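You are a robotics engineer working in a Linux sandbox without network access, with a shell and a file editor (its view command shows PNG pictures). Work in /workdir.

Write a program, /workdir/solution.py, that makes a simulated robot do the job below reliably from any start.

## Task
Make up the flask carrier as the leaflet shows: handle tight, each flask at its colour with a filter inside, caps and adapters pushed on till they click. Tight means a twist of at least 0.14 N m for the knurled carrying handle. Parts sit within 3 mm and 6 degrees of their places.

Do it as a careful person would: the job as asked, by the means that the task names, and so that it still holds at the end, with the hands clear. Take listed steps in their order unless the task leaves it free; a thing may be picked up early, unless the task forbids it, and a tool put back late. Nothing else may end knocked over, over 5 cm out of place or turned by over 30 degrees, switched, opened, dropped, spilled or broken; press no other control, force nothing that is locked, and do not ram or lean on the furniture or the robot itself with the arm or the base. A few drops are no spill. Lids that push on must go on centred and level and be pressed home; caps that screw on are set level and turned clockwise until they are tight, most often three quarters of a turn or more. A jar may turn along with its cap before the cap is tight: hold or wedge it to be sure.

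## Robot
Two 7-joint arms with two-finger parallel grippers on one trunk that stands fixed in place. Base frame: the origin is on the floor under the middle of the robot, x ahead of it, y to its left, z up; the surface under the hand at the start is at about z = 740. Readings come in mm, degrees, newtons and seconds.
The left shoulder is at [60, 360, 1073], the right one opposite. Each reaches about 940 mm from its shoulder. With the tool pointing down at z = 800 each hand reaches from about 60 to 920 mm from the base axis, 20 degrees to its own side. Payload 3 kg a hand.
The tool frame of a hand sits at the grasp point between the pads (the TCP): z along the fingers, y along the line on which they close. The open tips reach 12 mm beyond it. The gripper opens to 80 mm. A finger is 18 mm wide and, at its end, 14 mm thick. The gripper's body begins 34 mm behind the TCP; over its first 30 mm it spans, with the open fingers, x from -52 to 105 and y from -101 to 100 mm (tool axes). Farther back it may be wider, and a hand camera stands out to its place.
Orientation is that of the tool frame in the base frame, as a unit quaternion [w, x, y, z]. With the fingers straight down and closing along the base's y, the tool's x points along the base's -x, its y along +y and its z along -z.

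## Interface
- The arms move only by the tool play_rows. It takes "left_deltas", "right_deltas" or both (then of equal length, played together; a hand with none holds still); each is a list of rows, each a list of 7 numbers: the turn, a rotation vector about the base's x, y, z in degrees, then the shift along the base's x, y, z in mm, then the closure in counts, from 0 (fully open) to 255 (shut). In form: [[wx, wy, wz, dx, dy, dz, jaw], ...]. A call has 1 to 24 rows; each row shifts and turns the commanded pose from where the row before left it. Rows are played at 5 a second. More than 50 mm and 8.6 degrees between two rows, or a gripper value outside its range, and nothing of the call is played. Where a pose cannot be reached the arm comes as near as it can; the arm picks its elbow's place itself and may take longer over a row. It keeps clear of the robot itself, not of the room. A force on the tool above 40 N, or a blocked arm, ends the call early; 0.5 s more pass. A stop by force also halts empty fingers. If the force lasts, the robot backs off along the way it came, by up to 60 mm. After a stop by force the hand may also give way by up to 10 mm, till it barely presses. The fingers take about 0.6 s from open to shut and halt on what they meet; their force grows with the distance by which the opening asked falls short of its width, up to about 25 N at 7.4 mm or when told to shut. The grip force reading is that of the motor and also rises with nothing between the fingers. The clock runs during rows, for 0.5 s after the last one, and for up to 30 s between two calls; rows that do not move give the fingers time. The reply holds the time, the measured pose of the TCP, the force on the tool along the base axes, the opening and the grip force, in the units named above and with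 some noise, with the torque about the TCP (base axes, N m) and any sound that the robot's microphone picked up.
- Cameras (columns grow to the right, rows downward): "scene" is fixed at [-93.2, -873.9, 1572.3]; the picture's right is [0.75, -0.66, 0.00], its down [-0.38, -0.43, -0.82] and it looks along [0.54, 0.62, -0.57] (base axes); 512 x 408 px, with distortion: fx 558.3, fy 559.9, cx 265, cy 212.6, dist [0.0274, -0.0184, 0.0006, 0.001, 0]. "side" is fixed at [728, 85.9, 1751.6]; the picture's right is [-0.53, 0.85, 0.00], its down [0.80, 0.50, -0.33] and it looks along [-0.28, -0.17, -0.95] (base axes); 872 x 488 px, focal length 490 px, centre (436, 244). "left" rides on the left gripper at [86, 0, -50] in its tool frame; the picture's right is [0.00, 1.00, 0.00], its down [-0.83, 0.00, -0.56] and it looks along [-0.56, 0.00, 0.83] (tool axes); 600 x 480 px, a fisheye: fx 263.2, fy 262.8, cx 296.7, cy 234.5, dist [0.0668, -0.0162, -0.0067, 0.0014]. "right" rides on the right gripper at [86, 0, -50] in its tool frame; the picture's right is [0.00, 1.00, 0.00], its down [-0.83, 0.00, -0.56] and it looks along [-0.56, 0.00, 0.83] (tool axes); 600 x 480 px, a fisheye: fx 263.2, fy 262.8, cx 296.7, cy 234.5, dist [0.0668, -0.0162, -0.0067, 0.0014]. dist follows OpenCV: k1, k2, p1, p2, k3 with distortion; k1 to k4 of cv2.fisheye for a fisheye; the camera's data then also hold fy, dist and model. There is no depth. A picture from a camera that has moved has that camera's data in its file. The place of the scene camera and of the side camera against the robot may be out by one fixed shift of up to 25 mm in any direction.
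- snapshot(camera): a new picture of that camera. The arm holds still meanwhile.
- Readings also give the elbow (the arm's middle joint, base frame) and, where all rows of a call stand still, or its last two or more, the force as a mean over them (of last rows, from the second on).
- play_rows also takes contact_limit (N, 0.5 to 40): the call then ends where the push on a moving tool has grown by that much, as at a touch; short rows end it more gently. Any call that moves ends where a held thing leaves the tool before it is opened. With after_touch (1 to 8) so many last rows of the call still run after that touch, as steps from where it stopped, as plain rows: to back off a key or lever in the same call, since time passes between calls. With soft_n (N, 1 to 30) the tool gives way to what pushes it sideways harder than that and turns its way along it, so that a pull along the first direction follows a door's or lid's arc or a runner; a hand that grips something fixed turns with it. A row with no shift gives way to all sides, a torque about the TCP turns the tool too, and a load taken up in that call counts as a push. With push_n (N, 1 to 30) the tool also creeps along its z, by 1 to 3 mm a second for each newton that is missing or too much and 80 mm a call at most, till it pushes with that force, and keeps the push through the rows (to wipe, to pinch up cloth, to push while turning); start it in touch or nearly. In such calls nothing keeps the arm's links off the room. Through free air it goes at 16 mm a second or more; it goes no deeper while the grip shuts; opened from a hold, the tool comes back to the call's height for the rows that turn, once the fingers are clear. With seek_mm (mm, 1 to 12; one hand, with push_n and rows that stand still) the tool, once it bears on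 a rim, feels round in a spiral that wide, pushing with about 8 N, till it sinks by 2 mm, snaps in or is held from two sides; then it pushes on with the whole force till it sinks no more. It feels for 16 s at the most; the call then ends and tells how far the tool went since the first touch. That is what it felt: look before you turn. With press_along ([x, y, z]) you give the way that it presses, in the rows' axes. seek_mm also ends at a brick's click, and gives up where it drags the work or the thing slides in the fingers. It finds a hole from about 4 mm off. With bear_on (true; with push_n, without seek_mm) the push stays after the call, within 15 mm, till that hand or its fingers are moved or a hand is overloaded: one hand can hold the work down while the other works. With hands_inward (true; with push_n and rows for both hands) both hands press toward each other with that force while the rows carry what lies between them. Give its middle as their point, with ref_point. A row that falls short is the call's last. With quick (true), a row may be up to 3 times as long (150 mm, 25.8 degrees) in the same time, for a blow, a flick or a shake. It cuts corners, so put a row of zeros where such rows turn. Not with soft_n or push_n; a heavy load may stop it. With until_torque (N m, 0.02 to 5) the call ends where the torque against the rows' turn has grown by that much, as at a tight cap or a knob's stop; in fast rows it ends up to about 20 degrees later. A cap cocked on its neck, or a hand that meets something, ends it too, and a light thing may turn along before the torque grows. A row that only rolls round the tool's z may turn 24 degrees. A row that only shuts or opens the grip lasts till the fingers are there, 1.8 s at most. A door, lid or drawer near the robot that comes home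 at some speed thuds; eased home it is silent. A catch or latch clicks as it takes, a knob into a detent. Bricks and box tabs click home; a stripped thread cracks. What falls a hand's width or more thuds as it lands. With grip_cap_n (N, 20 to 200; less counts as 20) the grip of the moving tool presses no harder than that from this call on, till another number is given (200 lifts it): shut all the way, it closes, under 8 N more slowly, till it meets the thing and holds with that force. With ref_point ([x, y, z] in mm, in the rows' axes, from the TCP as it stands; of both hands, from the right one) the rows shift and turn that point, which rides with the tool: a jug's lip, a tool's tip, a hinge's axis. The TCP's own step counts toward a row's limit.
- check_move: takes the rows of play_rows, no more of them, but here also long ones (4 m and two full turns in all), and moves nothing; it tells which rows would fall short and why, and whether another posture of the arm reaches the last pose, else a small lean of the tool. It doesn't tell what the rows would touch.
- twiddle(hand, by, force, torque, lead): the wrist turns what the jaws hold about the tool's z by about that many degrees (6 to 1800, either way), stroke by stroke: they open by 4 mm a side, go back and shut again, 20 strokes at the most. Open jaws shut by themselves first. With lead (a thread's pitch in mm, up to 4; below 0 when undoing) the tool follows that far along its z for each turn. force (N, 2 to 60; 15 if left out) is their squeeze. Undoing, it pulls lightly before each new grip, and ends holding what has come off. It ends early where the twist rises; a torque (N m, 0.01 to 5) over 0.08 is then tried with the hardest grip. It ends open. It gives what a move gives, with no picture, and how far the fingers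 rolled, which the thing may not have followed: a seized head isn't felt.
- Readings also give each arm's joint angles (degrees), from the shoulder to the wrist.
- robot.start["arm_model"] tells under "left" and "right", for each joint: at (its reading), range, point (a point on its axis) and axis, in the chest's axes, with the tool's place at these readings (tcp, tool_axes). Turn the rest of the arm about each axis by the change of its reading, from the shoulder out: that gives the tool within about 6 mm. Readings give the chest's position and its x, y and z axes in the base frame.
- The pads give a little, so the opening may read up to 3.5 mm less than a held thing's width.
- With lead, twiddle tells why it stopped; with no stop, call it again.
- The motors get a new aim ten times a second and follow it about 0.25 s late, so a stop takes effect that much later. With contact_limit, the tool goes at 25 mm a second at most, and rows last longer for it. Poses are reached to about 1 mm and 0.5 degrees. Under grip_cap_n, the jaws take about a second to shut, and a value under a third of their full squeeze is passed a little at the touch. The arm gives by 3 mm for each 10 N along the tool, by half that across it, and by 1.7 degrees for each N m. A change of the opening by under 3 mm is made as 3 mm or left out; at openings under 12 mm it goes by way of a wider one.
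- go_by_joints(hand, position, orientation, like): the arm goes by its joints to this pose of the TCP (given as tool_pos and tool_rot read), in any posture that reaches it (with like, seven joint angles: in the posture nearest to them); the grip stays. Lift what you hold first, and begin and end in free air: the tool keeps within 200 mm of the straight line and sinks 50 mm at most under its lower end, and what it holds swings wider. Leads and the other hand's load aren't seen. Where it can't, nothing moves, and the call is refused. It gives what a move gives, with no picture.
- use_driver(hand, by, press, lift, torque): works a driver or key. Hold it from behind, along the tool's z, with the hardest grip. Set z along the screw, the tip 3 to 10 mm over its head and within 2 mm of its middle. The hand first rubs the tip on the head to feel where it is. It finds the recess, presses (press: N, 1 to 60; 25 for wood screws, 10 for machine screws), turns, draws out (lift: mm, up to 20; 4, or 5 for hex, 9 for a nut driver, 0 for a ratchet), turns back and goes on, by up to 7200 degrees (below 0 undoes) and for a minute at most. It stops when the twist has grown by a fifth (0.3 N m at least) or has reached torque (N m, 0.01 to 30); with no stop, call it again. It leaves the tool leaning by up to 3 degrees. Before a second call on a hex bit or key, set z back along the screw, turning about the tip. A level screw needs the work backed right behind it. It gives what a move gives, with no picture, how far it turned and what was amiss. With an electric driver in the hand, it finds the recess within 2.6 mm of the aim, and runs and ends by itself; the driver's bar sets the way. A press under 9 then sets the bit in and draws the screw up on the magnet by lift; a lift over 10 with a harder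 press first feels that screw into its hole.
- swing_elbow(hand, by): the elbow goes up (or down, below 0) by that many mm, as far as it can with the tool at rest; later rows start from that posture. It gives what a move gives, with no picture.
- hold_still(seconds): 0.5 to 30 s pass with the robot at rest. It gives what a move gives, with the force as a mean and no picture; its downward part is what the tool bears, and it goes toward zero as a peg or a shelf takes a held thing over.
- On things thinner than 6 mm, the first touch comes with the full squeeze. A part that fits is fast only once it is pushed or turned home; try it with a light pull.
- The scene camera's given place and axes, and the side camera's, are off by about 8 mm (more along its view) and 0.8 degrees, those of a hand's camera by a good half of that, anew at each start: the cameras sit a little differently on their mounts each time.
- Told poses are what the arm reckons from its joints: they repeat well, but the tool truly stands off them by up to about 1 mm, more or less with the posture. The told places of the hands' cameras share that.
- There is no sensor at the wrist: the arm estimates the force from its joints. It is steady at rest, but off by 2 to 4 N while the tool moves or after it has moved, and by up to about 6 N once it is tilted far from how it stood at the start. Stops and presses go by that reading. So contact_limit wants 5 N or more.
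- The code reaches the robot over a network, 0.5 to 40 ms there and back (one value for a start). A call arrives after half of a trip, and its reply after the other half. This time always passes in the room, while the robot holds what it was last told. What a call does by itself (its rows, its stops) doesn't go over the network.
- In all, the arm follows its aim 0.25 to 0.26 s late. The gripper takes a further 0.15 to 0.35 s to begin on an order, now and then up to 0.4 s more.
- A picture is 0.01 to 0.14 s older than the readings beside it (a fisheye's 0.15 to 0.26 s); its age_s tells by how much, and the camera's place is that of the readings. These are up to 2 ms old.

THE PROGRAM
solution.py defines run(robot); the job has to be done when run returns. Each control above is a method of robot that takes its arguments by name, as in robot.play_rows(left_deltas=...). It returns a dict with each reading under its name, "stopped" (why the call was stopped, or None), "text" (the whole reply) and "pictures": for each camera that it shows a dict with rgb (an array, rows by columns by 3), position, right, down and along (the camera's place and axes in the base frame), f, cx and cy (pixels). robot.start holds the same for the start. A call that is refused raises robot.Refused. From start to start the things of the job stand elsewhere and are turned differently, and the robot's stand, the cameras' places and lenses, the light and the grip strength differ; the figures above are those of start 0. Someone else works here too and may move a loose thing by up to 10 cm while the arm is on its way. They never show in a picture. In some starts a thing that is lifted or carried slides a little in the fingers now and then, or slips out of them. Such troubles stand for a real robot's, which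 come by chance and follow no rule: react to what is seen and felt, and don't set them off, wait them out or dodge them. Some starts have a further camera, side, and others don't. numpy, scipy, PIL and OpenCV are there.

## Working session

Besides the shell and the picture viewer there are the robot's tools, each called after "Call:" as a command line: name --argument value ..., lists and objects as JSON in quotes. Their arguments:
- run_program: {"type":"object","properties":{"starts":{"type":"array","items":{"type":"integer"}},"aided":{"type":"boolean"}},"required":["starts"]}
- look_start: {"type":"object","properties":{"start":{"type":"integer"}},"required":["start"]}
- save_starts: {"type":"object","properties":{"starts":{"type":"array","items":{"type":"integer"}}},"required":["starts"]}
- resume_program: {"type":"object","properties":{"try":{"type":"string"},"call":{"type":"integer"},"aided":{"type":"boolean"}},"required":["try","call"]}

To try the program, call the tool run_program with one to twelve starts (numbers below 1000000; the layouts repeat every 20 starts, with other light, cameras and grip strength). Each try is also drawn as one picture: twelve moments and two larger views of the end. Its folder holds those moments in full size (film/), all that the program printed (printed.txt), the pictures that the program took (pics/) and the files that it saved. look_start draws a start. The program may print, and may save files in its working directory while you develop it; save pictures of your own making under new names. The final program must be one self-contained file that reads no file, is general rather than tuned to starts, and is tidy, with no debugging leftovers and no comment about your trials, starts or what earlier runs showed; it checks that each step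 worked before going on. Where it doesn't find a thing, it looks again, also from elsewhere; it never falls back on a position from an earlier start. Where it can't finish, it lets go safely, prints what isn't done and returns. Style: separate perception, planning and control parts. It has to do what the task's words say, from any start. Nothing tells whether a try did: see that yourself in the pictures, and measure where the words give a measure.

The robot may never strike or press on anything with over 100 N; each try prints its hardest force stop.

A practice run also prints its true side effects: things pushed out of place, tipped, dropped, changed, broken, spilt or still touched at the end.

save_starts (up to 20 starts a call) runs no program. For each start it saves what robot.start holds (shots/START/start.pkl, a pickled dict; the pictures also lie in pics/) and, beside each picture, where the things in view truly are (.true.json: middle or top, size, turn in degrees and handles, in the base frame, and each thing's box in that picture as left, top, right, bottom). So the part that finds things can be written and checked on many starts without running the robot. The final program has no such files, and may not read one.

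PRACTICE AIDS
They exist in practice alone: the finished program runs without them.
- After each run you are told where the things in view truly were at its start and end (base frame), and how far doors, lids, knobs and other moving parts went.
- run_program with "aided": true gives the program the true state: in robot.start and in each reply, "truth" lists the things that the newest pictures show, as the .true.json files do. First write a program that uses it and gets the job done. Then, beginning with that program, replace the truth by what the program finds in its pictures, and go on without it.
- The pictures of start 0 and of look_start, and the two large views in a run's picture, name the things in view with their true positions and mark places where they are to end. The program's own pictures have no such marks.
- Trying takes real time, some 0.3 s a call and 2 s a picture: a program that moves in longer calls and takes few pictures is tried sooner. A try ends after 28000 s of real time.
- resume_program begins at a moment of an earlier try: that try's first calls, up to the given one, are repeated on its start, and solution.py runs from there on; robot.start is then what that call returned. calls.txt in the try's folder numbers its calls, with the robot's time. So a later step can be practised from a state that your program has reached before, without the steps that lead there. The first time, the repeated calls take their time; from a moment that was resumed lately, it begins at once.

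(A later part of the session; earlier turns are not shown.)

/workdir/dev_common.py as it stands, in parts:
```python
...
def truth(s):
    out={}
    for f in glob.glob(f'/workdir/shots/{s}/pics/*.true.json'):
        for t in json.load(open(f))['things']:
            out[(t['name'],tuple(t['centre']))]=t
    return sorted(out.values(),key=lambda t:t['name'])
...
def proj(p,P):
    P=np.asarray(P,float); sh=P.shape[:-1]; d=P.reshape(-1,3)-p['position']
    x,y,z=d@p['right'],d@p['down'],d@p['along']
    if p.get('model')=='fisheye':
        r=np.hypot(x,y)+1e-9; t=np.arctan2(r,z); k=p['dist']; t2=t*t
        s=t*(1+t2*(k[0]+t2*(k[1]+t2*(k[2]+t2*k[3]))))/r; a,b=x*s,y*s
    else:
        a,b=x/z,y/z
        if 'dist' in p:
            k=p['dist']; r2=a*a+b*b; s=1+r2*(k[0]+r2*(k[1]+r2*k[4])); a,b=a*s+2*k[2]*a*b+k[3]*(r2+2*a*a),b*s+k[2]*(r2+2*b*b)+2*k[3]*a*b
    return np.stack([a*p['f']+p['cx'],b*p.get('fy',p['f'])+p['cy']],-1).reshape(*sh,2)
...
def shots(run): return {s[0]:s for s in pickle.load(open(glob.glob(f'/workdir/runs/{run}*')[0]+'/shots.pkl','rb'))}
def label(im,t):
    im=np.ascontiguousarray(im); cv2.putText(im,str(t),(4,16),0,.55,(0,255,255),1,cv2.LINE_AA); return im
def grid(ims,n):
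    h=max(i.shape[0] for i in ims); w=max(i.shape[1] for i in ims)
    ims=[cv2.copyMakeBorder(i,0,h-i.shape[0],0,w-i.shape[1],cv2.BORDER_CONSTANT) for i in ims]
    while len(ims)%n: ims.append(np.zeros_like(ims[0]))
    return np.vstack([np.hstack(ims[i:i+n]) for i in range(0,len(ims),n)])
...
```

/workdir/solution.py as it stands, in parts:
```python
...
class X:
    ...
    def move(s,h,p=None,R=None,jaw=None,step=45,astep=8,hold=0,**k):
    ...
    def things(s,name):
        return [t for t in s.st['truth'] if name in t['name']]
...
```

```bash
cd /workdir; python3 -c "
from dev_common import *
S=shots('012_start20')
ims=[label(S[n][2]['rgb'][::-1,::-1,::-1],n) for n in ['right0','right1','right2','right3','right4','left2']]
cv2.imwrite('v/a.png',grid(ims,3))
for t in S['start'][3]['truth']: print(t)
"
```

```text
{'name': 'flask carrier', 'centre': [567.0, 0.0, 758.0], 'size': [284.0, 66.0, 36.0], 'yaw': 150.0, 'tilt': 0, 'foot_top_z': [740.0, 776.0]}
{'name': 'red-taped flask', 'centre': [657.0, 290.0, 799.0], 'size': [40.0, 40.0, 106.0], 'yaw': -93.0, 'tilt': 0, 'foot_top_z': [746.0, 852.0]}
{'name': 'white filter insert', 'centre': [445.0, -219.0, 753.0], 'size': [30.0, 30.0, 15.0], 'yaw': -90.0, 'tilt': 0, 'foot_top_z': [746.0, 761.0]}
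{'name': 'blue-taped flask', 'centre': [591.0, 294.0, 799.0], 'size': [40.0, 40.0, 106.0], 'yaw': -93.0, 'tilt': 0, 'foot_top_z': [746.0, 852.0]}
{'name': 'white filter insert', 'centre': [445.0, -291.0, 753.0], 'size': [30.0, 30.0, 15.0], 'yaw': -90.0, 'tilt': 0, 'foot_top_z': [746.0, 761.0]}
{'name': 'yellow-taped flask', 'centre': [652.0, 206.0, 799.0], 'size': [40.0, 40.0, 106.0], 'yaw': -93.0, 'tilt': 0, 'foot_top_z': [746.0, 852.0]}
{'name': 'white filter insert', 'centre': [505.0, -219.0, 753.0], 'size': [30.0, 30.0, 15.0], 'yaw': -90.0, 'tilt': 0, 'foot_top_z': [746.0, 761.0]}
{'name': 'green-taped flask', 'centre': [586.0, 210.0, 799.0], 'size': [40.0, 40.0, 106.0], 'yaw': -93.0, 'tilt': 0, 'foot_top_z': [746.0, 852.0]}
{'name': 'white filter insert', 'centre': [491.0, -339.0, 751.0], 'size': [30.0, 30.0, 15.0], 'yaw': 56.0, 'tilt': 19, 'foot_top_z': [737.0, 765.0]}
{'name': 'knurled carrying handle', 'centre': [662.0, -255.0, 824.0], 'size': [30.0, 30.0, 144.0], 'yaw': -90.0, 'tilt': 0, 'foot_top_z': [752.0, 896.0]}
{'name': 'brown rubber cap', 'centre': [453.0, 302.0, 769.0], 'size': [48.0, 48.0, 46.0], 'yaw': -93.0, 'tilt': 0, 'foot_top_z': [746.0, 792.0]}
{'name': 'angled steel adapter', 'centre': [580.0, -213.0, 790.0], 'size': [21.0, 48.0, 89.0], 'yaw': -90.0, 'tilt': 4, 'foot_top_z': [744.0, 836.0]}
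{'name': 'brown rubber cap', 'centre': [448.0, 218.0, 769.0], 'size': [48.0, 48.0, 46.0], 'yaw': -93.0, 'tilt': 0, 'foot_top_z': [746.0, 792.0]}
{'name': 'angled steel adapter', 'centre': [580.0, -344.0, 751.0], 'size': [21.0, 48.0, 89.0], 'yaw': -93.0, 'tilt': 90, 'foot_top_z': [739.0, 764.0]}
{'name': 'brown rubber cap', 'centre': [521.0, 298.0, 769.0], 'size': [48.0, 48.0, 46.0], 'yaw': -93.0, 'tilt': 0, 'foot_top_z': [746.0, 792.0]}
{'name': 'angled steel adapter', 'centre': [642.0, -213.0, 790.0], 'size': [21.0, 48.0, 89.0], 'yaw': -90.0, 'tilt': 4, 'foot_top_z': [744.0, 836.0]}
```

View /workdir/v/a.png

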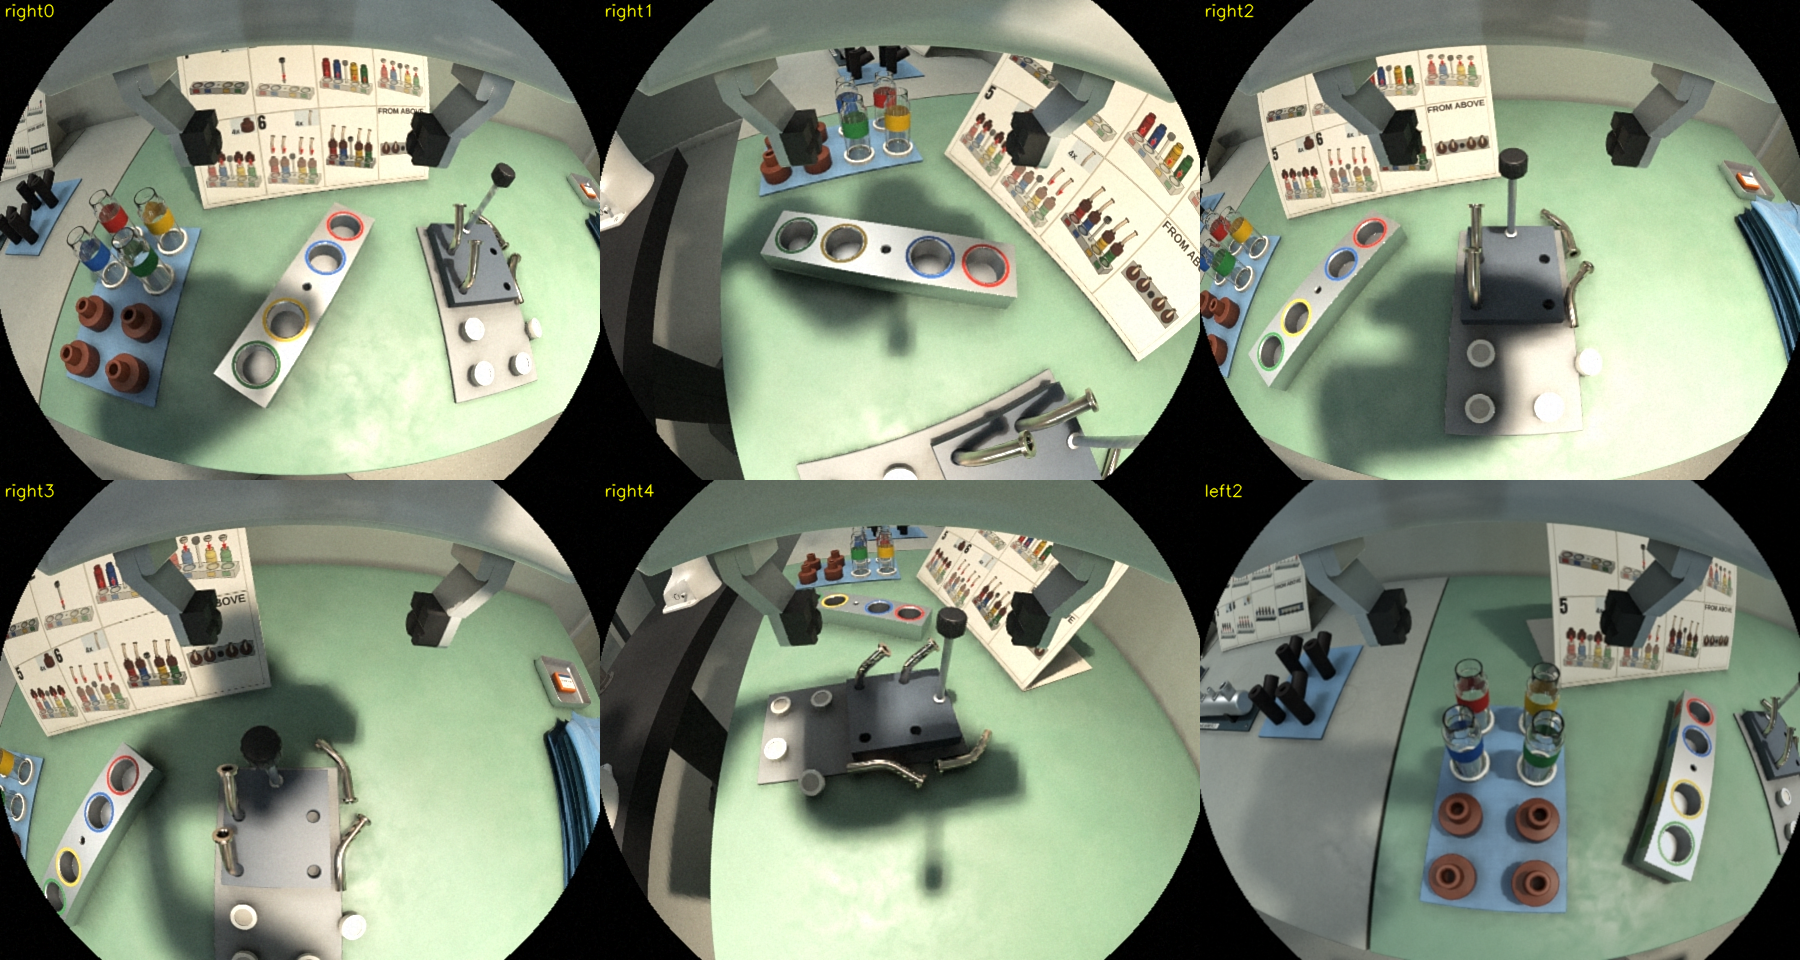

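View /workdir/start0/pics/000_side.png

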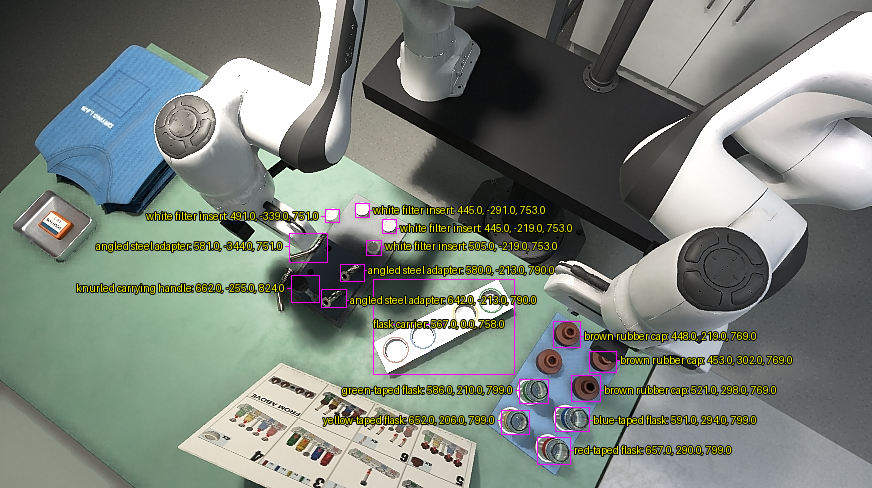

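```bash
cd /workdir; python3 -c "
from dev_common import *
for s in range(20):
    T=truth(s); o=[]
    for t in T:
        c=[int(v) for v in t['centre']]; n=t['name']
        if 'carrier' in n: o.insert(0,f'C{c[0]},{c[1]} y{t[\"yaw\"]:.0f}')
        elif 'handle' in n: o.append(f'H{c[0]},{c[1]}'+(f' z{c[2]} y{t[\"yaw\"]:.0f} t{t[\"tilt\"]}' if t['tilt']>2 else ''))
        elif 'adapter' in n:
            o.append('A%d,%d'%(c[0],c[1])+(f' z{c[2]} y{t[\"yaw\"]:.0f} t{t[\"tilt\"]}' if t['tilt']>8 else ''))
        elif t['tilt']>2 or (('cap' in n and c[2]!=769) or ('filter' in n and c[2]!=753) or ('flask' in n and c[2]!=799)): o.append(f'{n.split()[1][:4] if \"flask\" not in n else n[:3]}{c[0]},{c[1]},{c[2]} t{t[\"tilt\"]}')
    print(s,' | '.join(o))
"
```

```text
0 C567,0 y150 | A580,-213 | A581,-344 z751 y-93 t90 | A642,-213 | H662,-255 | filt491,-339,751 t19
1 C542,-44 y0 | A604,-264 z751 y88 t90 | A529,-401 z755 y-134 t92 | A642,-313 | H662,-355 | filt681,-268,750 t17
2 C633,-36 y28 | A722,-223 z751 y95 t100 | A680,-347 | A807,-239 z749 y-160 t92 | rubb517,114,767 t11 | rubb625,283,767 t10 | H762,-305
3 C554,-20 y57 | A589,-212 | A597,-347 z749 y-118 t86 | A651,-208 | rubb520,343,767 t11 | H673,-249 | red743,303,793 t0
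4 C546,7 y7 | A576,-167 | A571,-250 | A638,-170 | H655,-213 | filt493,-124,752 t27 | filt491,-288,751 t20
5 C662,105 y24 | A680,-163 | A680,-247 | A742,-163 | H798,-188 z751 y-19 t86 | filt677,-289,751 t19
6 C545,-63 y-153 | A555,-273 z752 y100 t103 | A580,-397 | A642,-313 | H662,-355 | red735,203,793 t0 | filt590,-439,751 t19
7 C544,63 y-70 | A576,-171 | A571,-255 | A681,-154 z749 y54 t92 | rubb399,234,767 t10 | H655,-218
8 C654,8 y-41 | A680,-163 | A680,-247 | A778,-155 z751 y-136 t89 | H762,-205 | red816,284,793 t0 | filt567,-291,750 t17
9 C525,-67 y9 | A573,-204 | A578,-325 z753 y-81 t104 | A635,-199 | rubb517,348,766 t9 | H658,-239
10 C463,44 y143 | A480,-163 | A480,-247 | A542,-163 | rubb301,214,766 t8 | rubb422,394,767 t10 | H562,-205 | red647,343,793 t0 | filt336,-293,750 t11
11 C548,-69 y143 | A637,-242 z749 y136 t92 | A576,-410 | A682,-284 z749 y70 t81 | H658,-369 | red740,194,793 t0
12 C652,40 y-88 | A680,-163 | A680,-247 | A742,-163 | rubb499,233,767 t11 | H762,-205 | filt552,-289,751 t19
13 C595,-89 y0 | A630,-263 | A630,-347 | A732,-239 z749 y37 t92 | H712,-305 | red798,279,793 t0 | filt587,-218,750 t17
14 C570,10 y-160 | A630,-263 | A630,-347 | A740,-260 z749 y21 t92 | H712,-305 | red774,225,793 t0
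15 C662,-62 y171 | A662,-310 | A667,-394 | A738,-226 z749 y68 t92 | H746,-348 | filt667,-437,751 t19
16 C581,-36 y90 | A608,-222 z753 y105 t107 | A630,-347 | A711,-239 z752 y46 t90 | H712,-305 | filt631,-391,750 t16
17 C673,59 y-116 | A669,-126 z753 y106 t104 | A669,-251 | A725,-163 | rubb547,392,767 t11 | H748,-203 | red838,387,793 t0 | filt607,-294,752 t25
18 C582,-4 y111 | A630,-213 | A630,-297 | A692,-213 | H712,-255 | red795,263,793 t0 | filt508,-339,751 t19 | filt633,-365,747 t0
19 C602,4 y164 | A629,-213 | A635,-296 | A718,-187 z749 y-126 t81 | H714,-249 | red799,293,793 t0
```

```bash
cd /workdir; python3 -c "
from dev_common import *
for r in ['004','005','006','008','009','011']:
    try:
        S=shots(r); print(r,[(k,v[1]) for k,v in S.items()])
    except Exception as e: print(r,e)
S=shots('004')
ks=[k for k in S if S[k][1] in('left','right')][:9]
cv2.imwrite('v/a.png',grid([label(S[n][2]['rgb'][::-1,::-1,::-1],n) for n in ks],3))
"
```

```text
004 [('g_side', 'right'), ('g_cam', 'right'), ('g_back', 'right'), ('g_back_shut', 'right'), ('left_shut', 'left'), ('g_45', 'right'), ('filters', 'right'), ('filter_tilt', 'right'), ('lying', 'right'), ('adapters_side', 'right'), ('caps', 'left'), ('flasks', 'left'), ('flasks_top', 'left'), ('carrier_top', 'left')]
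005 [('pre', 'right'), ('lift', 'right'), ('hover', 'right'), ('in', 'right')]
006 [('blue_hover', 'left'), ('yellow_hover', 'left'), ('red_hover', 'left'), ('green_hover', 'left'), ('blue_fhover', 'right'), ('blue_fdone', 'right'), ('yellow_fhover', 'right'), ('yellow_fdone', 'right')]
008 [('blue_hover', 'left'), ('yellow_hover', 'left'), ('blue_apre', 'right'), ('blue_agrip', 'right'), ('blue_ahover', 'right'), ('blue_ain', 'right'), ('blue_adone', 'right'), ('yellow_apre', 'right'), ('yellow_agrip', 'right'), ('yellow_ahover', 'right'), ('yellow_ain', 'right'), ('yellow_adone', 'right')]
009 [('blue_apre', 'right'), ('blue_agrip', 'right'), ('blue_ahover', 'right'), ('blue_ain', 'right'), ('blue_adone', 'right'), ('yellow_apre', 'right'), ('yellow_agrip', 'right'), ('yellow_ahover', 'right'), ('yellow_ain', 'right'), ('yellow_adone', 'right')]
011 [('B-1', 'left'), ('A-1', 'right'), ('S-1', 'scene'), ('B1', 'left'), ('A1', 'right'), ('S1', 'scene')]
```

View /workdir/v/a.png

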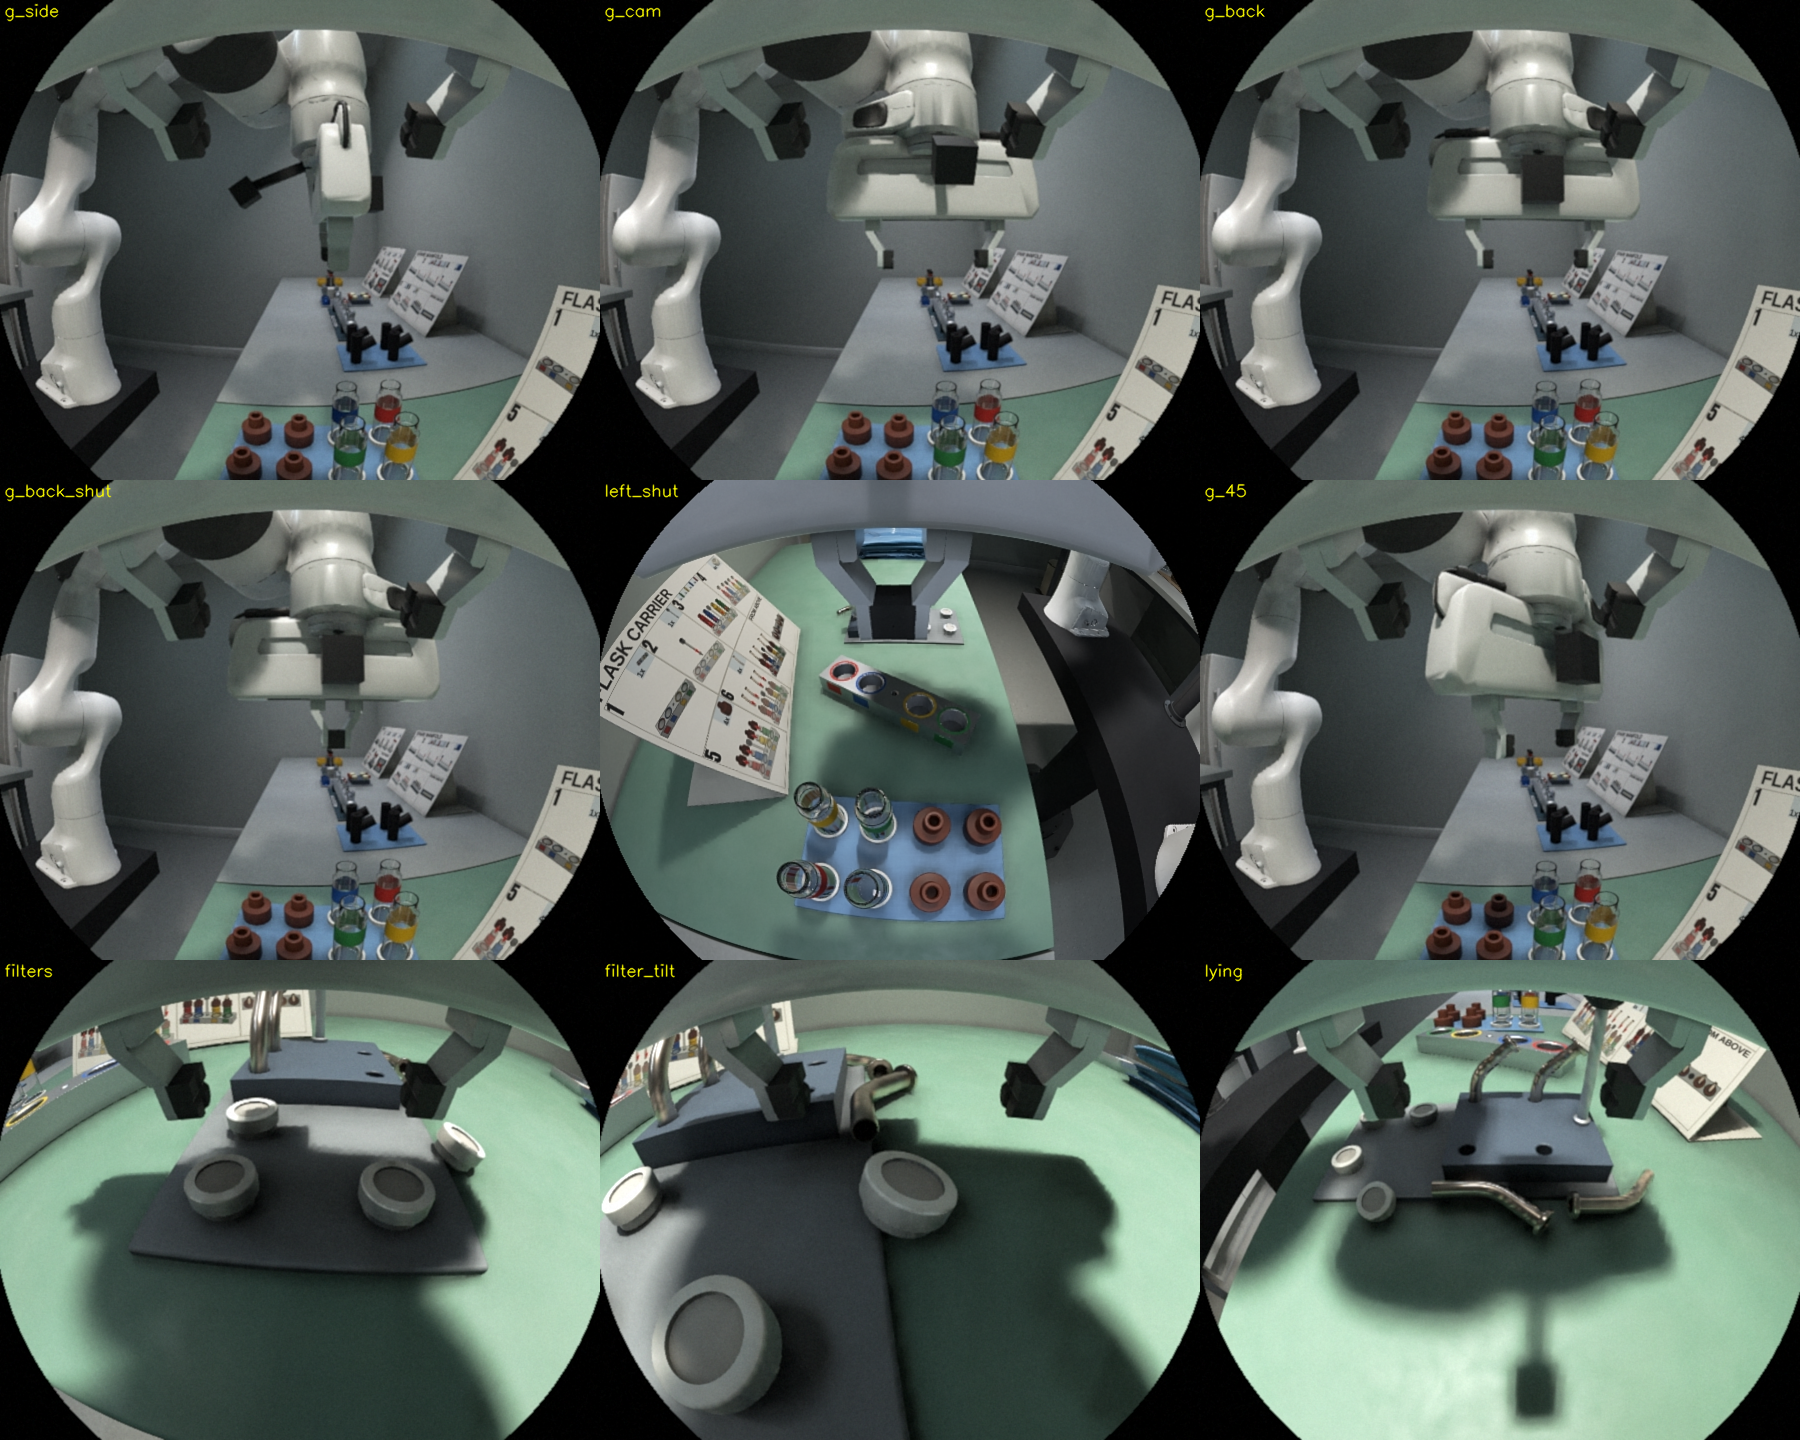

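```bash
mkdir -p /workdir/src && cd /workdir/src && cat > a_geometry.py <<'EOF'
"""Makes up the flask carrier: handle, flasks, filters, caps and adapters, in the leaflet's order.

Lengths are in mm, angles in degrees, forces in N. A pose is a 4 x 4 matrix in the base frame.
The file has five parts: geometry and models, perception, planning, control, and the job itself.
"""
import itertools
from dataclasses import dataclass, field

import cv2
import numpy as np
from scipy.spatial.transform import Rotation

# ======================================================================================
# Geometry
# ======================================================================================

X, Y, Z = np.eye(3)
DOWN = np.diag([-1.0, 1.0, -1.0])  # the tool pointing down, with its camera toward the robot


def unit(v):
    return v / (np.linalg.norm(v, axis=-1, keepdims=True) + 1e-12)


def turn(axis, degrees):
    return cv2.Rodrigues(np.asarray(axis, float) * np.radians(degrees))[0]


def rotation_vector(R):
    return Rotation.from_matrix(R).as_rotvec(degrees=True)


def angle_between(a, b):
    return np.degrees(np.arctan2(np.linalg.norm(np.cross(a, b), axis=-1), np.sum(a * b, axis=-1)))


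def swing(a, b):
    """The least rotation that takes direction a to direction b."""
    return turn(unit(np.cross(a, b)), angle_between(a, b))


def heading(v):
    return np.degrees(np.arctan2(v[..., 1], v[..., 0]))


def wrap(degrees, middle=0.0):
    return (degrees - middle + 180) % 360 - 180 + middle


def pose(position=(0, 0, 0), R=np.eye(3)):
    T = np.eye(4)
    T[:3, :3], T[:3, 3] = R, position
    return T


def inverse(T):
    return pose(-T[:3, :3].T @ T[:3, 3], T[:3, :3].T)


def apply(T, points):
    return points @ T[:3, :3].T + T[:3, 3]


def shifted(T, by):
    return pose(T[:3, 3] + by, T[:3, :3])


def twist(step):
    """The pose given by a shift (first three numbers) and a rotation vector (last three)."""
    return pose(step[:3], turn(step[3:], 1.0))


def spread(start, end, spacing):
    """Evenly spread points between two ends, each in the middle of its stretch."""
    count = max(1, round(float(np.linalg.norm(end - start)) / spacing))
    return start + (np.arange(count)[:, None] + 0.5) / count * (end - start)


def spokes(axis, radius, spacing):
    """Unit vectors round an axis whose ends lie about so far apart on a circle of this radius."""
    count = max(8, round(2 * np.pi * radius / spacing))
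    angles = (np.arange(count)[:, None] + 0.5) * 2 * np.pi / count
    first = unit(np.cross(axis, X if abs(axis[0]) < 0.9 else Y))
    return np.cos(angles) * first + np.sin(angles) * np.cross(axis, first)


def grid(low, high, spacing):
    """All points of a regular grid that fills a rectangle."""
    axes = [np.arange(a, b + spacing / 2, spacing) for a, b in zip(low, high)]
    return np.stack(np.meshgrid(*axes, indexing="ij"), -1).reshape(-1, len(axes))


EOF
cat > b_models.py <<'EOF'
# ======================================================================================
# Models of the things and of the hand
# ======================================================================================

TABLE_Z = 740.0
SHEET = 6.0  # thickness of the mat and of the tray
COLOURS = ("red", "blue", "yellow", "green")
WELL_X = dict(zip(COLOURS, (-108.0, -48.0, 48.0, 108.0)))  # along the carrier


class Rod:
    """A cylinder from a to b. Rims says which of its ends show as edges."""

    def __init__(self, a, b, radius, paint=None, rims=(True, True)):
        self.a, self.b = (np.array(p, float) if np.ndim(p) else p * Z for p in (a, b))
        self.radius, self.paint, self.rims = radius, paint, rims
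        self.axis, self.length = unit(self.b - self.a), np.linalg.norm(self.b - self.a)

    def creases(self, spacing):
        return [Ring(end, self.radius, self.axis).creases(spacing)[0]
                for end, shown in zip((self.a, self.b), self.rims) if shown]

    def outline(self, eye, spacing):
        """The two lines along which the sight from the eye grazes the wall."""
        middle = spread(self.a, self.b, spacing)
        toward = eye - self.a - (eye - self.a) @ self.axis * self.axis
        cosine = self.radius / max(np.linalg.norm(toward), self.radius)
        front, side = unit(toward) * cosine, np.cross(self.axis, unit(toward)) * np.sqrt(1 - cosine ** 2)
        along = np.broadcast_to(self.axis, middle.shape)
        return [(middle + self.radius * (front + sign * side), along) for sign in (-1, 1)]

    def skin(self, spacing):
        out = spokes(self.axis, self.radius, spacing)
        wall = spread(self.a, self.b, spacing)[:, None] + self.radius * out
        ends = [end + r * spokes(self.axis, r, spacing) for end in (self.a, self.b)
                for r in np.arange(self.radius, 1, -spacing)]
        return np.vstack([wall.reshape(-1, 3)] + ends)

    def hides(self, eye, points, inset):
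        """Whether the rod, made smaller by the inset, lies between the eye and each point."""
        ray, origin = points - eye, eye - self.a
        ray_z, origin_z = ray @ self.axis + 1e-9, origin @ self.axis
        a = np.sum(ray * ray, axis=1) - ray_z ** 2 + 1e-9
        b = ray @ origin - ray_z * origin_z
        square = b * b - a * (origin @ origin - origin_z ** 2 - (self.radius - inset) ** 2)
        root = np.sqrt(np.maximum(square, 0))
        ends = (inset - origin_z) / ray_z, (self.length - inset - origin_z) / ray_z
        enter = np.maximum(np.maximum((-b - root) / a, np.minimum(*ends)), 0)
        leave = np.minimum(np.minimum((-b + root) / a, np.maximum(*ends)), 1)
        return enter < leave


class Box:
    """A box along the axes of its thing. Of its edges, those round the top are looked for."""

    def __init__(self, xs, ys, zs, paint=None):
        self.low, self.high = np.sort(np.array([xs, ys, zs], float), axis=1).T
        self.paint = paint

    def creases(self, spacing):
        (x0, y0, _), (x1, y1, z) = self.low, self.high
        corners = np.array([[x0, y0, z], [x1, y0, z], [x1, y1, z], [x0, y1, z]])
        sides = [(spread(a, b, 2 * spacing), unit(b - a)) for a, b in zip(corners, np.roll(corners, -1, 0))]
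        return [(points, np.broadcast_to(along, points.shape)) for points, along in sides]

    def outline(self, eye, spacing):
        return []

    def skin(self, spacing):
        axes = [np.linspace(a, b, int((b - a) / spacing) + 2) for a, b in zip(self.low, self.high)]
        points = np.stack(np.meshgrid(*axes), -1).reshape(-1, 3)
        return points[((points == self.low) | (points == self.high)).any(axis=1)]

    def hides(self, eye, points, inset):
        ray = points - eye + 1e-9
        first, second = (self.low + inset - eye) / ray, (self.high - inset - eye) / ray
        enter = np.maximum(np.minimum(first, second).max(axis=1), 0)
        return enter < np.minimum(np.maximum(first, second).min(axis=1), 1)


class Ring:
    """A circular edge on a surface: the rim of a hole or the border of a colour."""

    def __init__(self, centre, radius, axis=Z):
        self.centre = np.array(centre, float) if np.ndim(centre) else centre * Z
        self.radius, self.axis = radius, axis

    def creases(self, spacing):
        out = spokes(self.axis, self.radius, spacing)
        return [(self.centre + self.radius * out, np.cross(self.axis, out))]


class Shape:
    """A rigid thing in its own frame: solids, rings on them, and marks as (paint, points)."""

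    def __init__(self, solids, rings=(), marks=(), spacing=3.0):
        self.solids, self.spacing = solids, spacing
        self.creases = [edge for item in (*solids, *rings) for edge in item.creases(spacing)]
        self.marks = [(s.paint, s.skin(2.5 * spacing)) for s in solids if s.paint not in (None, "glass")]
        self.marks += list(marks)
        self.skin = np.vstack([s.skin(1.5 * spacing) for s in solids])
        self.middle = (self.skin.min(axis=0) + self.skin.max(axis=0)) / 2
        self.reach = np.linalg.norm(self.skin - self.middle, axis=1).max()

    def hides(self, eye, points, inset=0.3, through_glass=True):
        hidden = np.zeros(len(points), bool)
        for solid in self.solids:
            if not (through_glass and solid.paint == "glass"):
                hidden |= solid.hides(eye, points, inset)
        return hidden

    def contour(self, eye):
        """Points on the edges that the eye sees, their directions, and the number of each one's edge."""
        edges = self.creases + [edge for s in self.solids for edge in s.outline(eye, self.spacing)]
        points, directions = (np.vstack(column) for column in zip(*edges))
        numbers = np.repeat(np.arange(len(edges)), [len(edge[0]) for edge in edges])
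        seen = ~self.hides(eye, points)
        return points[seen], directions[seen], numbers[seen]


def ring_mark(paint, centre, radius):
    return paint, np.array(centre, float) + radius * spokes(Z, radius, 6.0)


def flask_shape(colour):
    return Shape([Rod(0, 48, 20, "glass", (False, False)), Rod(48, 74, 20.2, colour),
                  Rod(74, 86, 20, "glass", (False, False)), Rod(93, 106, 16, "glass", (False, True))],
                 [Ring(106, 14)])


def adapter_shape(stem=45.0, arm=48.0, bend=40.0):
    knee, lean = stem * Z, turn(X, -bend) @ Z
    mouth = knee + arm * lean
    return Shape([Rod(0, knee, 6, "steel", (True, False)), Rod(knee, mouth - 3 * lean, 6, "steel", (False, False)),
                  Rod(mouth - 3 * lean, mouth, 10.5, "steel")], spacing=2.5)


CARRIER = Shape([Box((-142, 142), (-33, 33), (0, 36))],
                [Ring((x, 0, 36), r) for x in WELL_X.values() for r in (23.0, 26.3)] + [Ring(36, 5.5)],
                [ring_mark(colour, (x, 0, 36), 24.6) for colour, x in WELL_X.items()], spacing=4.0)
HANDLE = Shape([Rod(0, 14, 4), Rod(14, 18, 8), Rod(18, 120, 5, None, (False, False)), Rod(120, 144, 15, "black")])
FLASKS = {colour: flask_shape(colour) for colour in COLOURS}
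FILTER = Shape([Rod(0, 7.5, 13, None, (True, False)), Rod(7.5, 15, 15, "white")], [Ring(15, 11)], spacing=2.5)
CAP = Shape([Rod(0, 28, 24, "brown"), Rod(28, 46, 12, "brown")], [Ring(46, 6)])
ADAPTER = adapter_shape()
HAND_BODY = [Box((-22, 22), (-102, 102), (-45, -34)), Box((-31, 31), (-102, 102), (-100, -45)),
             Box((-52, -30), (-20, 20), (-88, -44)), Box((25, 80), (-14, 14), (-102, -68)),
             Box((-48, 48), (-55, 55), (-260, -97))]
HAND_CAMERA = Box((72, 112), (-22, 22), (-90, -48))


def fingers(opening):
    """Both fingers as boxes in the tool frame."""
    steps = ((9, 0, 14, (-9, 12)), (10, 2, 20, (-20, -9)), (10.5, 6, 27, (-36, -20)))
    return [Box((-half, half), (side * (opening / 2 + inner), side * (opening / 2 + outer)), zs)
            for half, inner, outer, zs in steps for side in (-1, 1)]


EOF
cat > c_perception.py <<'EOF'
# ======================================================================================
# Perception
# ======================================================================================

DIRECTIONS = 8  # edge directions that the coarse search tells apart


class Camera:
    """A hand's fisheye. Mount is how it truly sits, against the place that the robot tells."""

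    def __init__(self, picture):
        self.focal = np.array([picture["f"], picture["fy"]])
        self.centre = np.array([picture["cx"], picture["cy"]])
        self.distortion = np.array(picture["dist"], float)
        self.size = picture["rgb"].shape[1::-1]
        self.mount = np.eye(4)
        width, height = self.size
        pixels = np.stack(np.meshgrid(np.arange(1.5, width, 4), np.arange(1.5, height, 4)), -1)
        flat = cv2.fisheye.undistortPoints(((pixels - self.centre) / self.focal).reshape(-1, 1, 2),
                                           np.eye(3), self.distortion).reshape(-1, 2)
        self.rays = unit(np.column_stack([flat, np.ones(len(flat))]))
        self.in_lens = np.linalg.norm(pixels - self.centre, axis=-1) < 0.485 * width

    def project(self, points):
        """Pixels of points given in the camera's own frame."""
        off_axis = np.hypot(points[..., 0], points[..., 1]) + 1e-9
        theta = np.minimum(np.arctan2(off_axis, points[..., 2]), 1.4)
        k, square = self.distortion, theta * theta
        scale = theta * (1 + square * (k[0] + square * (k[1] + square * (k[2] + square * k[3])))) / off_axis
        return points[..., :2] * scale[..., None] * self.focal + self.centre


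class View:
    """One picture of a hand's camera, with the measures of edge and colour that are drawn from it."""

    def __init__(self, camera, picture, tool, opening):
        self.camera = camera
        axes = np.column_stack([picture["right"], picture["down"], picture["along"]])
        self.told = pose(picture["position"], Rotation.from_matrix(axes).as_matrix())
        self.rgb = cv2.GaussianBlur(picture["rgb"].astype(np.float32), (0, 0), 0.8)
        self.tensor = self._edge_tensor()
        self.free = self._free_pixels(tool, opening)
        self._maps = {}

    def _edge_tensor(self):
        """Per pixel: xx, xy and yy of the colour gradient, and the least square that counts as an edge."""
        light = self.rgb.mean(axis=2, keepdims=True)
        channels = 2 * self.rgb - light
        gx, gy = (cv2.Scharr(channels, cv2.CV_32F, *order, scale=1 / 32) for order in ((1, 0), (0, 1)))
        floor = (0.5 + 0.016 * cv2.blur(light, (5, 5))) ** 2
        return np.dstack([(gx * gx).mean(axis=2), (gx * gy).mean(axis=2), (gy * gy).mean(axis=2), floor])

    def _free_pixels(self, tool, opening):
        """The pixels that show the room rather than the hand itself."""
        in_tool = inverse(tool) @ self.pose
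        ends = apply(in_tool, 250 * self.camera.rays)
        covered = np.any([box.hides(in_tool[:3, 3], ends, -1.0) for box in HAND_BODY[:2] + fingers(opening)], axis=0)
        free = self.camera.in_lens & ~covered.reshape(self.camera.in_lens.shape)
        free[[0, -1]] = free[:, [0, -1]] = False
        return cv2.resize(free.astype(np.uint8), self.camera.size, interpolation=cv2.INTER_NEAREST) > 0

    @property
    def pose(self):
        return self.told @ self.camera.mount

    @property
    def eye(self):
        return self.pose[:3, 3]

    def project(self, points):
        return self.camera.project(apply(inverse(self.pose), points))

    def index(self, pixels):
        """Where pixels lie in a flattened picture; those outside it go to its border."""
        width, height = self.camera.size
        whole = np.clip(pixels + 0.5, 0, (width - 1, height - 1)).astype(np.int32)
        return whole[..., 1] * width + whole[..., 0]

    def shows(self, points, others=()):
        """Whether points are in the picture and not behind the hand or one of the other things."""
        shown = self.free.ravel()[self.index(self.project(points))]
        for other in others:
            back = inverse(other.pose)
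            shown &= ~other.shape.hides(apply(back, self.eye), apply(back, points), 0.5)
        return shown

    def normals(self, points, directions):
        along = unit(self.project(points + 0.5 * directions) - self.project(points - 0.5 * directions))
        return np.column_stack([-along[:, 1], along[:, 0]])

    def edge_peaks(self, pixels, normals, reach):
        """The edges that cross each normal within reach: their offsets in pixels and their strengths."""
        steps = np.arange(-reach - 1, reach + 2)
        spots = (pixels[:, None] + steps[:, None] * normals[:, None]).astype(np.float32)
        tensor = cv2.remap(self.tensor, spots, None, cv2.INTER_LINEAR, borderMode=cv2.BORDER_REPLICATE)
        across, strength = edge_strength(tensor, normals[:, :1], normals[:, 1:])
        size = np.sqrt(across)
        before, here, after = size[:, :-2], size[:, 1:-1], size[:, 2:]
        peak = (here > before) & (here >= after)
        offsets = steps[1:-1] + peak * (after - before) / (2 * np.maximum(2 * here - before - after, 1e-6))
        return offsets, peak * strength[:, 1:-1] * np.sqrt(here / (size.max(axis=1, keepdims=True) + 1e-6))


def edge_strength(tensor, nx, ny):
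    """The squared gradient along a normal, and how clearly (0 to 1) that is an edge of this direction."""
    xx, xy, yy, floor = np.moveaxis(tensor, -1, 0)
    across = np.maximum(xx * nx * nx + 2 * xy * nx * ny + yy * ny * ny, 0)
    return across, across / (across + 4 * (xx + yy - across) + floor)


def edge_equations(view, points, directions, move, blur):
    """Matches model edges to the picture's: a linear system for the small motion that aligns them.

    move(points, step) gives the points' pixels after a step of the six unknowns.
    """
    pixels, normals = view.project(points), view.normals(points, directions)
    offsets, strengths = view.edge_peaks(pixels, normals, int(np.ceil(2.5 * blur)) + 1)
    votes = strengths ** 2 * np.exp(-0.5 * (offsets / blur) ** 2)
    total = votes.sum(axis=1)
    error = (votes * offsets).sum(axis=1) / (total + 1e-9)
    slopes = np.column_stack([np.sum((move(points, 0.05 * e) - pixels) * normals, axis=1) / 0.05 for e in np.eye(6)])
    return slopes, error, total / (total + 0.1) / (1 + blur ** 2)


def visible_contour(view, shape, T, others=()):
    points, directions, numbers = shape.contour(apply(inverse(T), view.eye))
    points, directions = apply(T, points), directions @ T[:3, :3].T
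    shown = view.shows(points, others)
    return points[shown], directions[shown], numbers[shown]


def fit(shape, guess, views, slack, frame=None, others=(), start=2.5):
    """The pose near a guess at which the shape's edges lie best on those of the pictures.

    Slack is how far the guess may be off in shift and turn, along the axes of the frame and about its origin.
    """
    frame = pose(apply(guess, shape.middle)) if frame is None else frame
    prior = np.diag(1 / np.square(slack))
    T, total = guess, np.zeros(6)
    for blur_mm in np.geomspace(start, 0.5, 9):
        matrix, vector = prior.copy(), -prior @ total
        for view in views:
            points, directions, _ = visible_contour(view, shape, T, others)
            if len(points) < 8:
                continue
            blur = max(0.8, blur_mm * view.camera.focal[0] / np.linalg.norm(points.mean(axis=0) - view.eye))
            slopes, error, weight = edge_equations(
                view, points, directions, lambda p, s: view.project(apply(frame @ twist(s) @ inverse(frame), p)), blur)
            matrix += slopes.T @ (weight[:, None] * slopes)
            vector += slopes.T @ (weight * error)
        total += 1.3 * np.linalg.solve(matrix, vector)
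        T = frame @ twist(total) @ inverse(frame) @ guess
    return T


def calibrate(camera, views, carrier):
    """Finds how a camera sits on its hand from the carrier as several views show it. Gives the carrier's pose."""
    prior = np.diag(1 / np.square([5.0] * 3 + [0.5] * 3 + [20.0] * 3))
    frame, free = pose(carrier[:3, 3]), [0, 1, 5]
    total, T = np.zeros(9), carrier
    for blur in np.geomspace(6, 0.8, 24):
        matrix, vector = prior.copy(), -prior @ total
        for view in views:
            points, directions, _ = visible_contour(view, CARRIER, T)
            if len(points) < 8:
                continue
            by_camera, error, weight = edge_equations(
                view, points, directions, lambda p, s: camera.project(apply(inverse(view.pose @ twist(s)), p)), blur)
            by_carrier = edge_equations(
                view, points, directions, lambda p, s: view.project(apply(frame @ twist(s) @ inverse(frame), p)), blur)[0]
            slopes = np.hstack([by_camera, by_carrier[:, free]])
            matrix += slopes.T @ (weight[:, None] * slopes)
            vector += slopes.T @ (weight * error)
        total += np.linalg.solve(matrix, vector)
        camera.mount = twist(total[:6])
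        T = frame @ twist(np.eye(6)[:, free] @ total[6:]) @ inverse(frame) @ carrier
    return T


EOF
cd /workdir && cat > build.sh <<'EOF'
#!/bin/bash
cd /workdir
cat src/[a-h]_*.py > lib.py
if [ "$1" = final ]; then cp lib.py solution.py; elif [ -n "$1" ]; then cat lib.py src/z_debug.py > solution.py; [ -f "src/$1" ] && cat src/$1 >> solution.py; fi
true
EOF
chmod +x build.sh; ./build.sh
cat > dv.py <<'EOF'
import sys, time, pickle, glob
import lib
from lib import *
from dev_common import shots, label, grid as mosaic, truth as layout_truth
np.set_printoptions(precision=1,suppress=True,linewidth=170)
NOM=pose((86,0,-50),np.column_stack([[0,1,0],unit(np.array([-.8272,0,-.5619])),unit(np.array([-.5619,0,.8272]))]))
def mkviews(S,opening=80):
    cams={};V={}
    for n,(_,c,p,r) in S.items():
        if c in('left','right'):
            cam=cams.setdefault(c,None) or Camera(p); cams[c]=cam
            told=pose(p['position'],Rotation.from_matrix(np.column_stack([p['right'],p['down'],p['along']])).as_matrix())
            V[n]=View(cam,p,told@inverse(NOM),opening.get(n,80) if isinstance(opening,dict) else opening); V[n].raw=p['rgb']; V[n].hand=c; V[n].name=n
    return cams,V
def crop(view,items,half=60,scale=3,centre=None,gain=True,mask=False):
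    """items: list of (shape,T[,colour]); crop round first"""
    sh,T=items[0][:2]
    c=apply(T,sh.middle) if centre is None else centre
    uv=view.project(c); hp=half*263/np.linalg.norm(c-view.eye); s=scale*60/hp
    n=int(2*60*scale)
    M=np.array([[-s,0,n/2+s*uv[0]],[0,-s,n/2+s*uv[1]]])
    raw=view.raw if hasattr(view,'raw') else view.rgb.astype(np.uint8)
    im=cv2.warpAffine(np.ascontiguousarray(raw[:,:,::-1]),M,(n,n),flags=cv2.INTER_CUBIC)
    if gain: im=(255*(im/max(1,np.percentile(im,99.5))).clip(0,1)**.7).astype(np.uint8)
    for it in items:
        P=visible_contour(view,it[0],it[1])[0]
        if not len(P): continue
        for q in view.project(P)@M[:,:2].T+M[:,2]:
            cv2.circle(im,(int(q[0]*8),int(q[1]*8)),8,it[2] if len(it)>2 else (255,0,255),-1,cv2.LINE_AA,3)
    return label(im,getattr(view,'name',''))
def whole(view,items,scale=1):
    raw=view.raw if hasattr(view,'raw') else view.rgb.astype(np.uint8)
    im=cv2.resize(np.ascontiguousarray(raw[:,:,::-1]),None,fx=scale,fy=scale)
    for it in items:
        P=visible_contour(view,it[0],it[1])[0]
        if not len(P): continue
        for q in (view.project(P)+.5)*scale-.5: cv2.circle(im,(int(q[0]*8),int(q[1]*8)),5,it[2] if len(it)>2 else (255,0,255),-1,cv2.LINE_AA,3)
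    return label(im[::-1,::-1],getattr(view,'name',''))
def tpose(t,h):
    return pose(np.array(t['centre'])-h/2*Z,turn(Z,t['yaw']))
STARTS=[20,21,22,25,26,29,30,31,36,37]
EOF
cat > t1.py <<'EOF'
from dv import *
ims=[]
for s in STARTS:
    S=shots(f'012_start{s}'); t0=time.time(); cams,V=mkviews(S); t1=time.time()
    tr=S['start'][3]['truth']; C=tpose([t for t in tr if 'carrier' in t['name']][0],36)
    for h in cams:
        T=calibrate(cams[h],[V[h+str(i)] for i in range(5)],C)
        m=cams[h].mount; 
        print(s,h,'dC',T[:3,3]-C[:3,3],round(wrap(heading(T[:3,0])-heading(C[:3,0])),2),'mount',NOM[:3,:3]@m[:3,3],np.round(rotation_vector(m[:3,:3])*10),end=' ')
        cams[h].mount=np.eye(4)
        T=calibrate(cams[h],[V[h+str(i)] for i in range(3)],C); m2=cams[h].mount
        print('3 views',NOM[:3,:3]@m2[:3,3],np.round(rotation_vector(m2[:3,:3])*10),round(t1-t0,1),round(time.time()-t1,1))
        if s in(20,21): ims+= [crop(V[h+'1'],[(CARRIER,T)],half=90,scale=5)]
cv2.imwrite('v/a.png',mosaic(ims,2))
EOF
python3 t1.py
```

```text
20 right dC [0.5 2.1 0. ] -0.65 mount [ 1.5  6.4 -1.5] [ 1. -1.  3.] 3 views [ 1.6  6.4 -1.1] [-0. -1.  3.] 0.5 0.4
20 left dC [1.1 0.6 0. ] -0.26 mount [ 0.8  3.4 -1.3] [ 4. -1. -6.] 3 views [ 1.4  2.5 -1. ] [ 3.  0. -6.] 0.5 0.9
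21 right dC [1.2 1.2 0. ] -0.54 mount [ 0.8  1.8 -7.1] [3. 1. 1.] 3 views [ 0.7  2.  -6.8] [3. 1. 1.] 0.5 0.4
21 left dC [0.6 1.4 0. ] -0.4 mount [ 2.  -2.4 -3.1] [-2. -3. -0.] 3 views [ 1.  -3.3 -3.5] [ 1. -1. -1.] 0.5 0.8
22 right dC [ 0.5 -0.1  0. ] -0.4 mount [ 0.7 -1.5 -2.1] [-2. -1. -2.] 3 views [ 2.1  0.4 -1.4] [-5. -5. -2.] 0.4 0.4
22 left dC [0.4 0.4 0. ] 0.04 mount [ 0.5 -0.7 -5.8] [-1.  5. -3.] 3 views [ 0.  -1.2 -5.9] [-0.  6. -4.] 0.4 0.8
25 right dC [ 0.1 -0.1  0. ] -0.39 mount [-2.7  0.8  3.1] [-1. -2.  4.] 3 views [-2.9  1.7  3.1] [-1. -3.  1.] 0.4 0.4
25 left dC [-0.5  1.5  0. ] 0.42 mount [0.2 0.6 2. ] [ 1. -1.  2.] 3 views [-2.2 -0.9  0.8] [ 7. -0.  1.] 0.4 0.8
26 right dC [0.  0.7 0. ] 0.21 mount [-1.9 -0.   4. ] [-3. -2.  2.] 3 views [-1.   0.4  4.4] [-5. -3.  2.] 0.4 0.4
26 left dC [-0.5 -0.2  0. ] 0.36 mount [-1.4  0.1  3.5] [-0.  4. -1.] 3 views [-1.6  0.4  3.4] [ 1.  4. -4.] 0.4 0.8
29 right dC [ 0.6 -0.   0. ] 0.02 mount [ 0.6  0.5 -5.6] [ 3. -2.  1.] 3 views [-0.1 -0.  -6. ] [ 5. -2.  3.] 0.4 0.4
29 left dC [ 1.  -0.2  0. ] 0.3 mount [-3.9 -1.1 -2.2] [ 1.  0. -3.] 3 views [-5.2 -1.4 -2.8] [ 3.  2. -5.] 0.4 0.8
30 right dC [0.3 0.4 0. ] -0.5 mount [-2.2 -1.6 -4.1] [ 3. -2.  0.] 3 views [-2.1 -1.6 -4.1] [ 2. -3.  2.] 0.4 0.4
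30 left dC [ 1.  -0.6  0. ] -0.37 mount [-1.6 -1.2  5.3] [-6.  1. -2.] 3 views [-1.8 -0.6  5.6] [-6. -0. -2.] 0.4 0.9
31 right dC [0.8 1.  0. ] -0.41 mount [ 1.6 -0.2  2.4] [ 2. -7.  5.] 3 views [ 1.1 -0.4  2.3] [ 2. -7.  4.] 0.4 0.4
31 left dC [0.7 0.3 0. ] -0.08 mount [  2.1   3.5 -13.6] [-0. -1. -5.] 3 views [  2.4   4.1 -12.8] [-1. -2. -7.] 0.4 0.9
36 right dC [0.1 0.2 0. ] 0.27 mount [-10.4   4.5  -2. ] [ 1.  0. -0.] 3 views [-9.1  4.5 -1.1] [-2. -0.  1.] 0.4 0.5
36 left dC [ 0.5 -0.5  0. ] 0.46 mount [-6.5 -6.4  9. ] [ 1. -3. -3.] 3 views [-7.6 -8.   8.6] [ 4.  0. -4.] 0.4 0.9
37 right dC [1.4 0.4 0. ] -0.25 mount [ 1.3  1.2 -5. ] [ 1.  4. -5.] 3 views [ 6.2 -1.3 -2.1] [-9.  6. -1.] 0.4 0.5
37 left dC [1. 0. 0.] -0.46 mount [1.5 4.  0.9] [-2. -1.  6.] 3 views [2.  2.6 0.6] [-2.  2.  4.] 0.4 0.9
```

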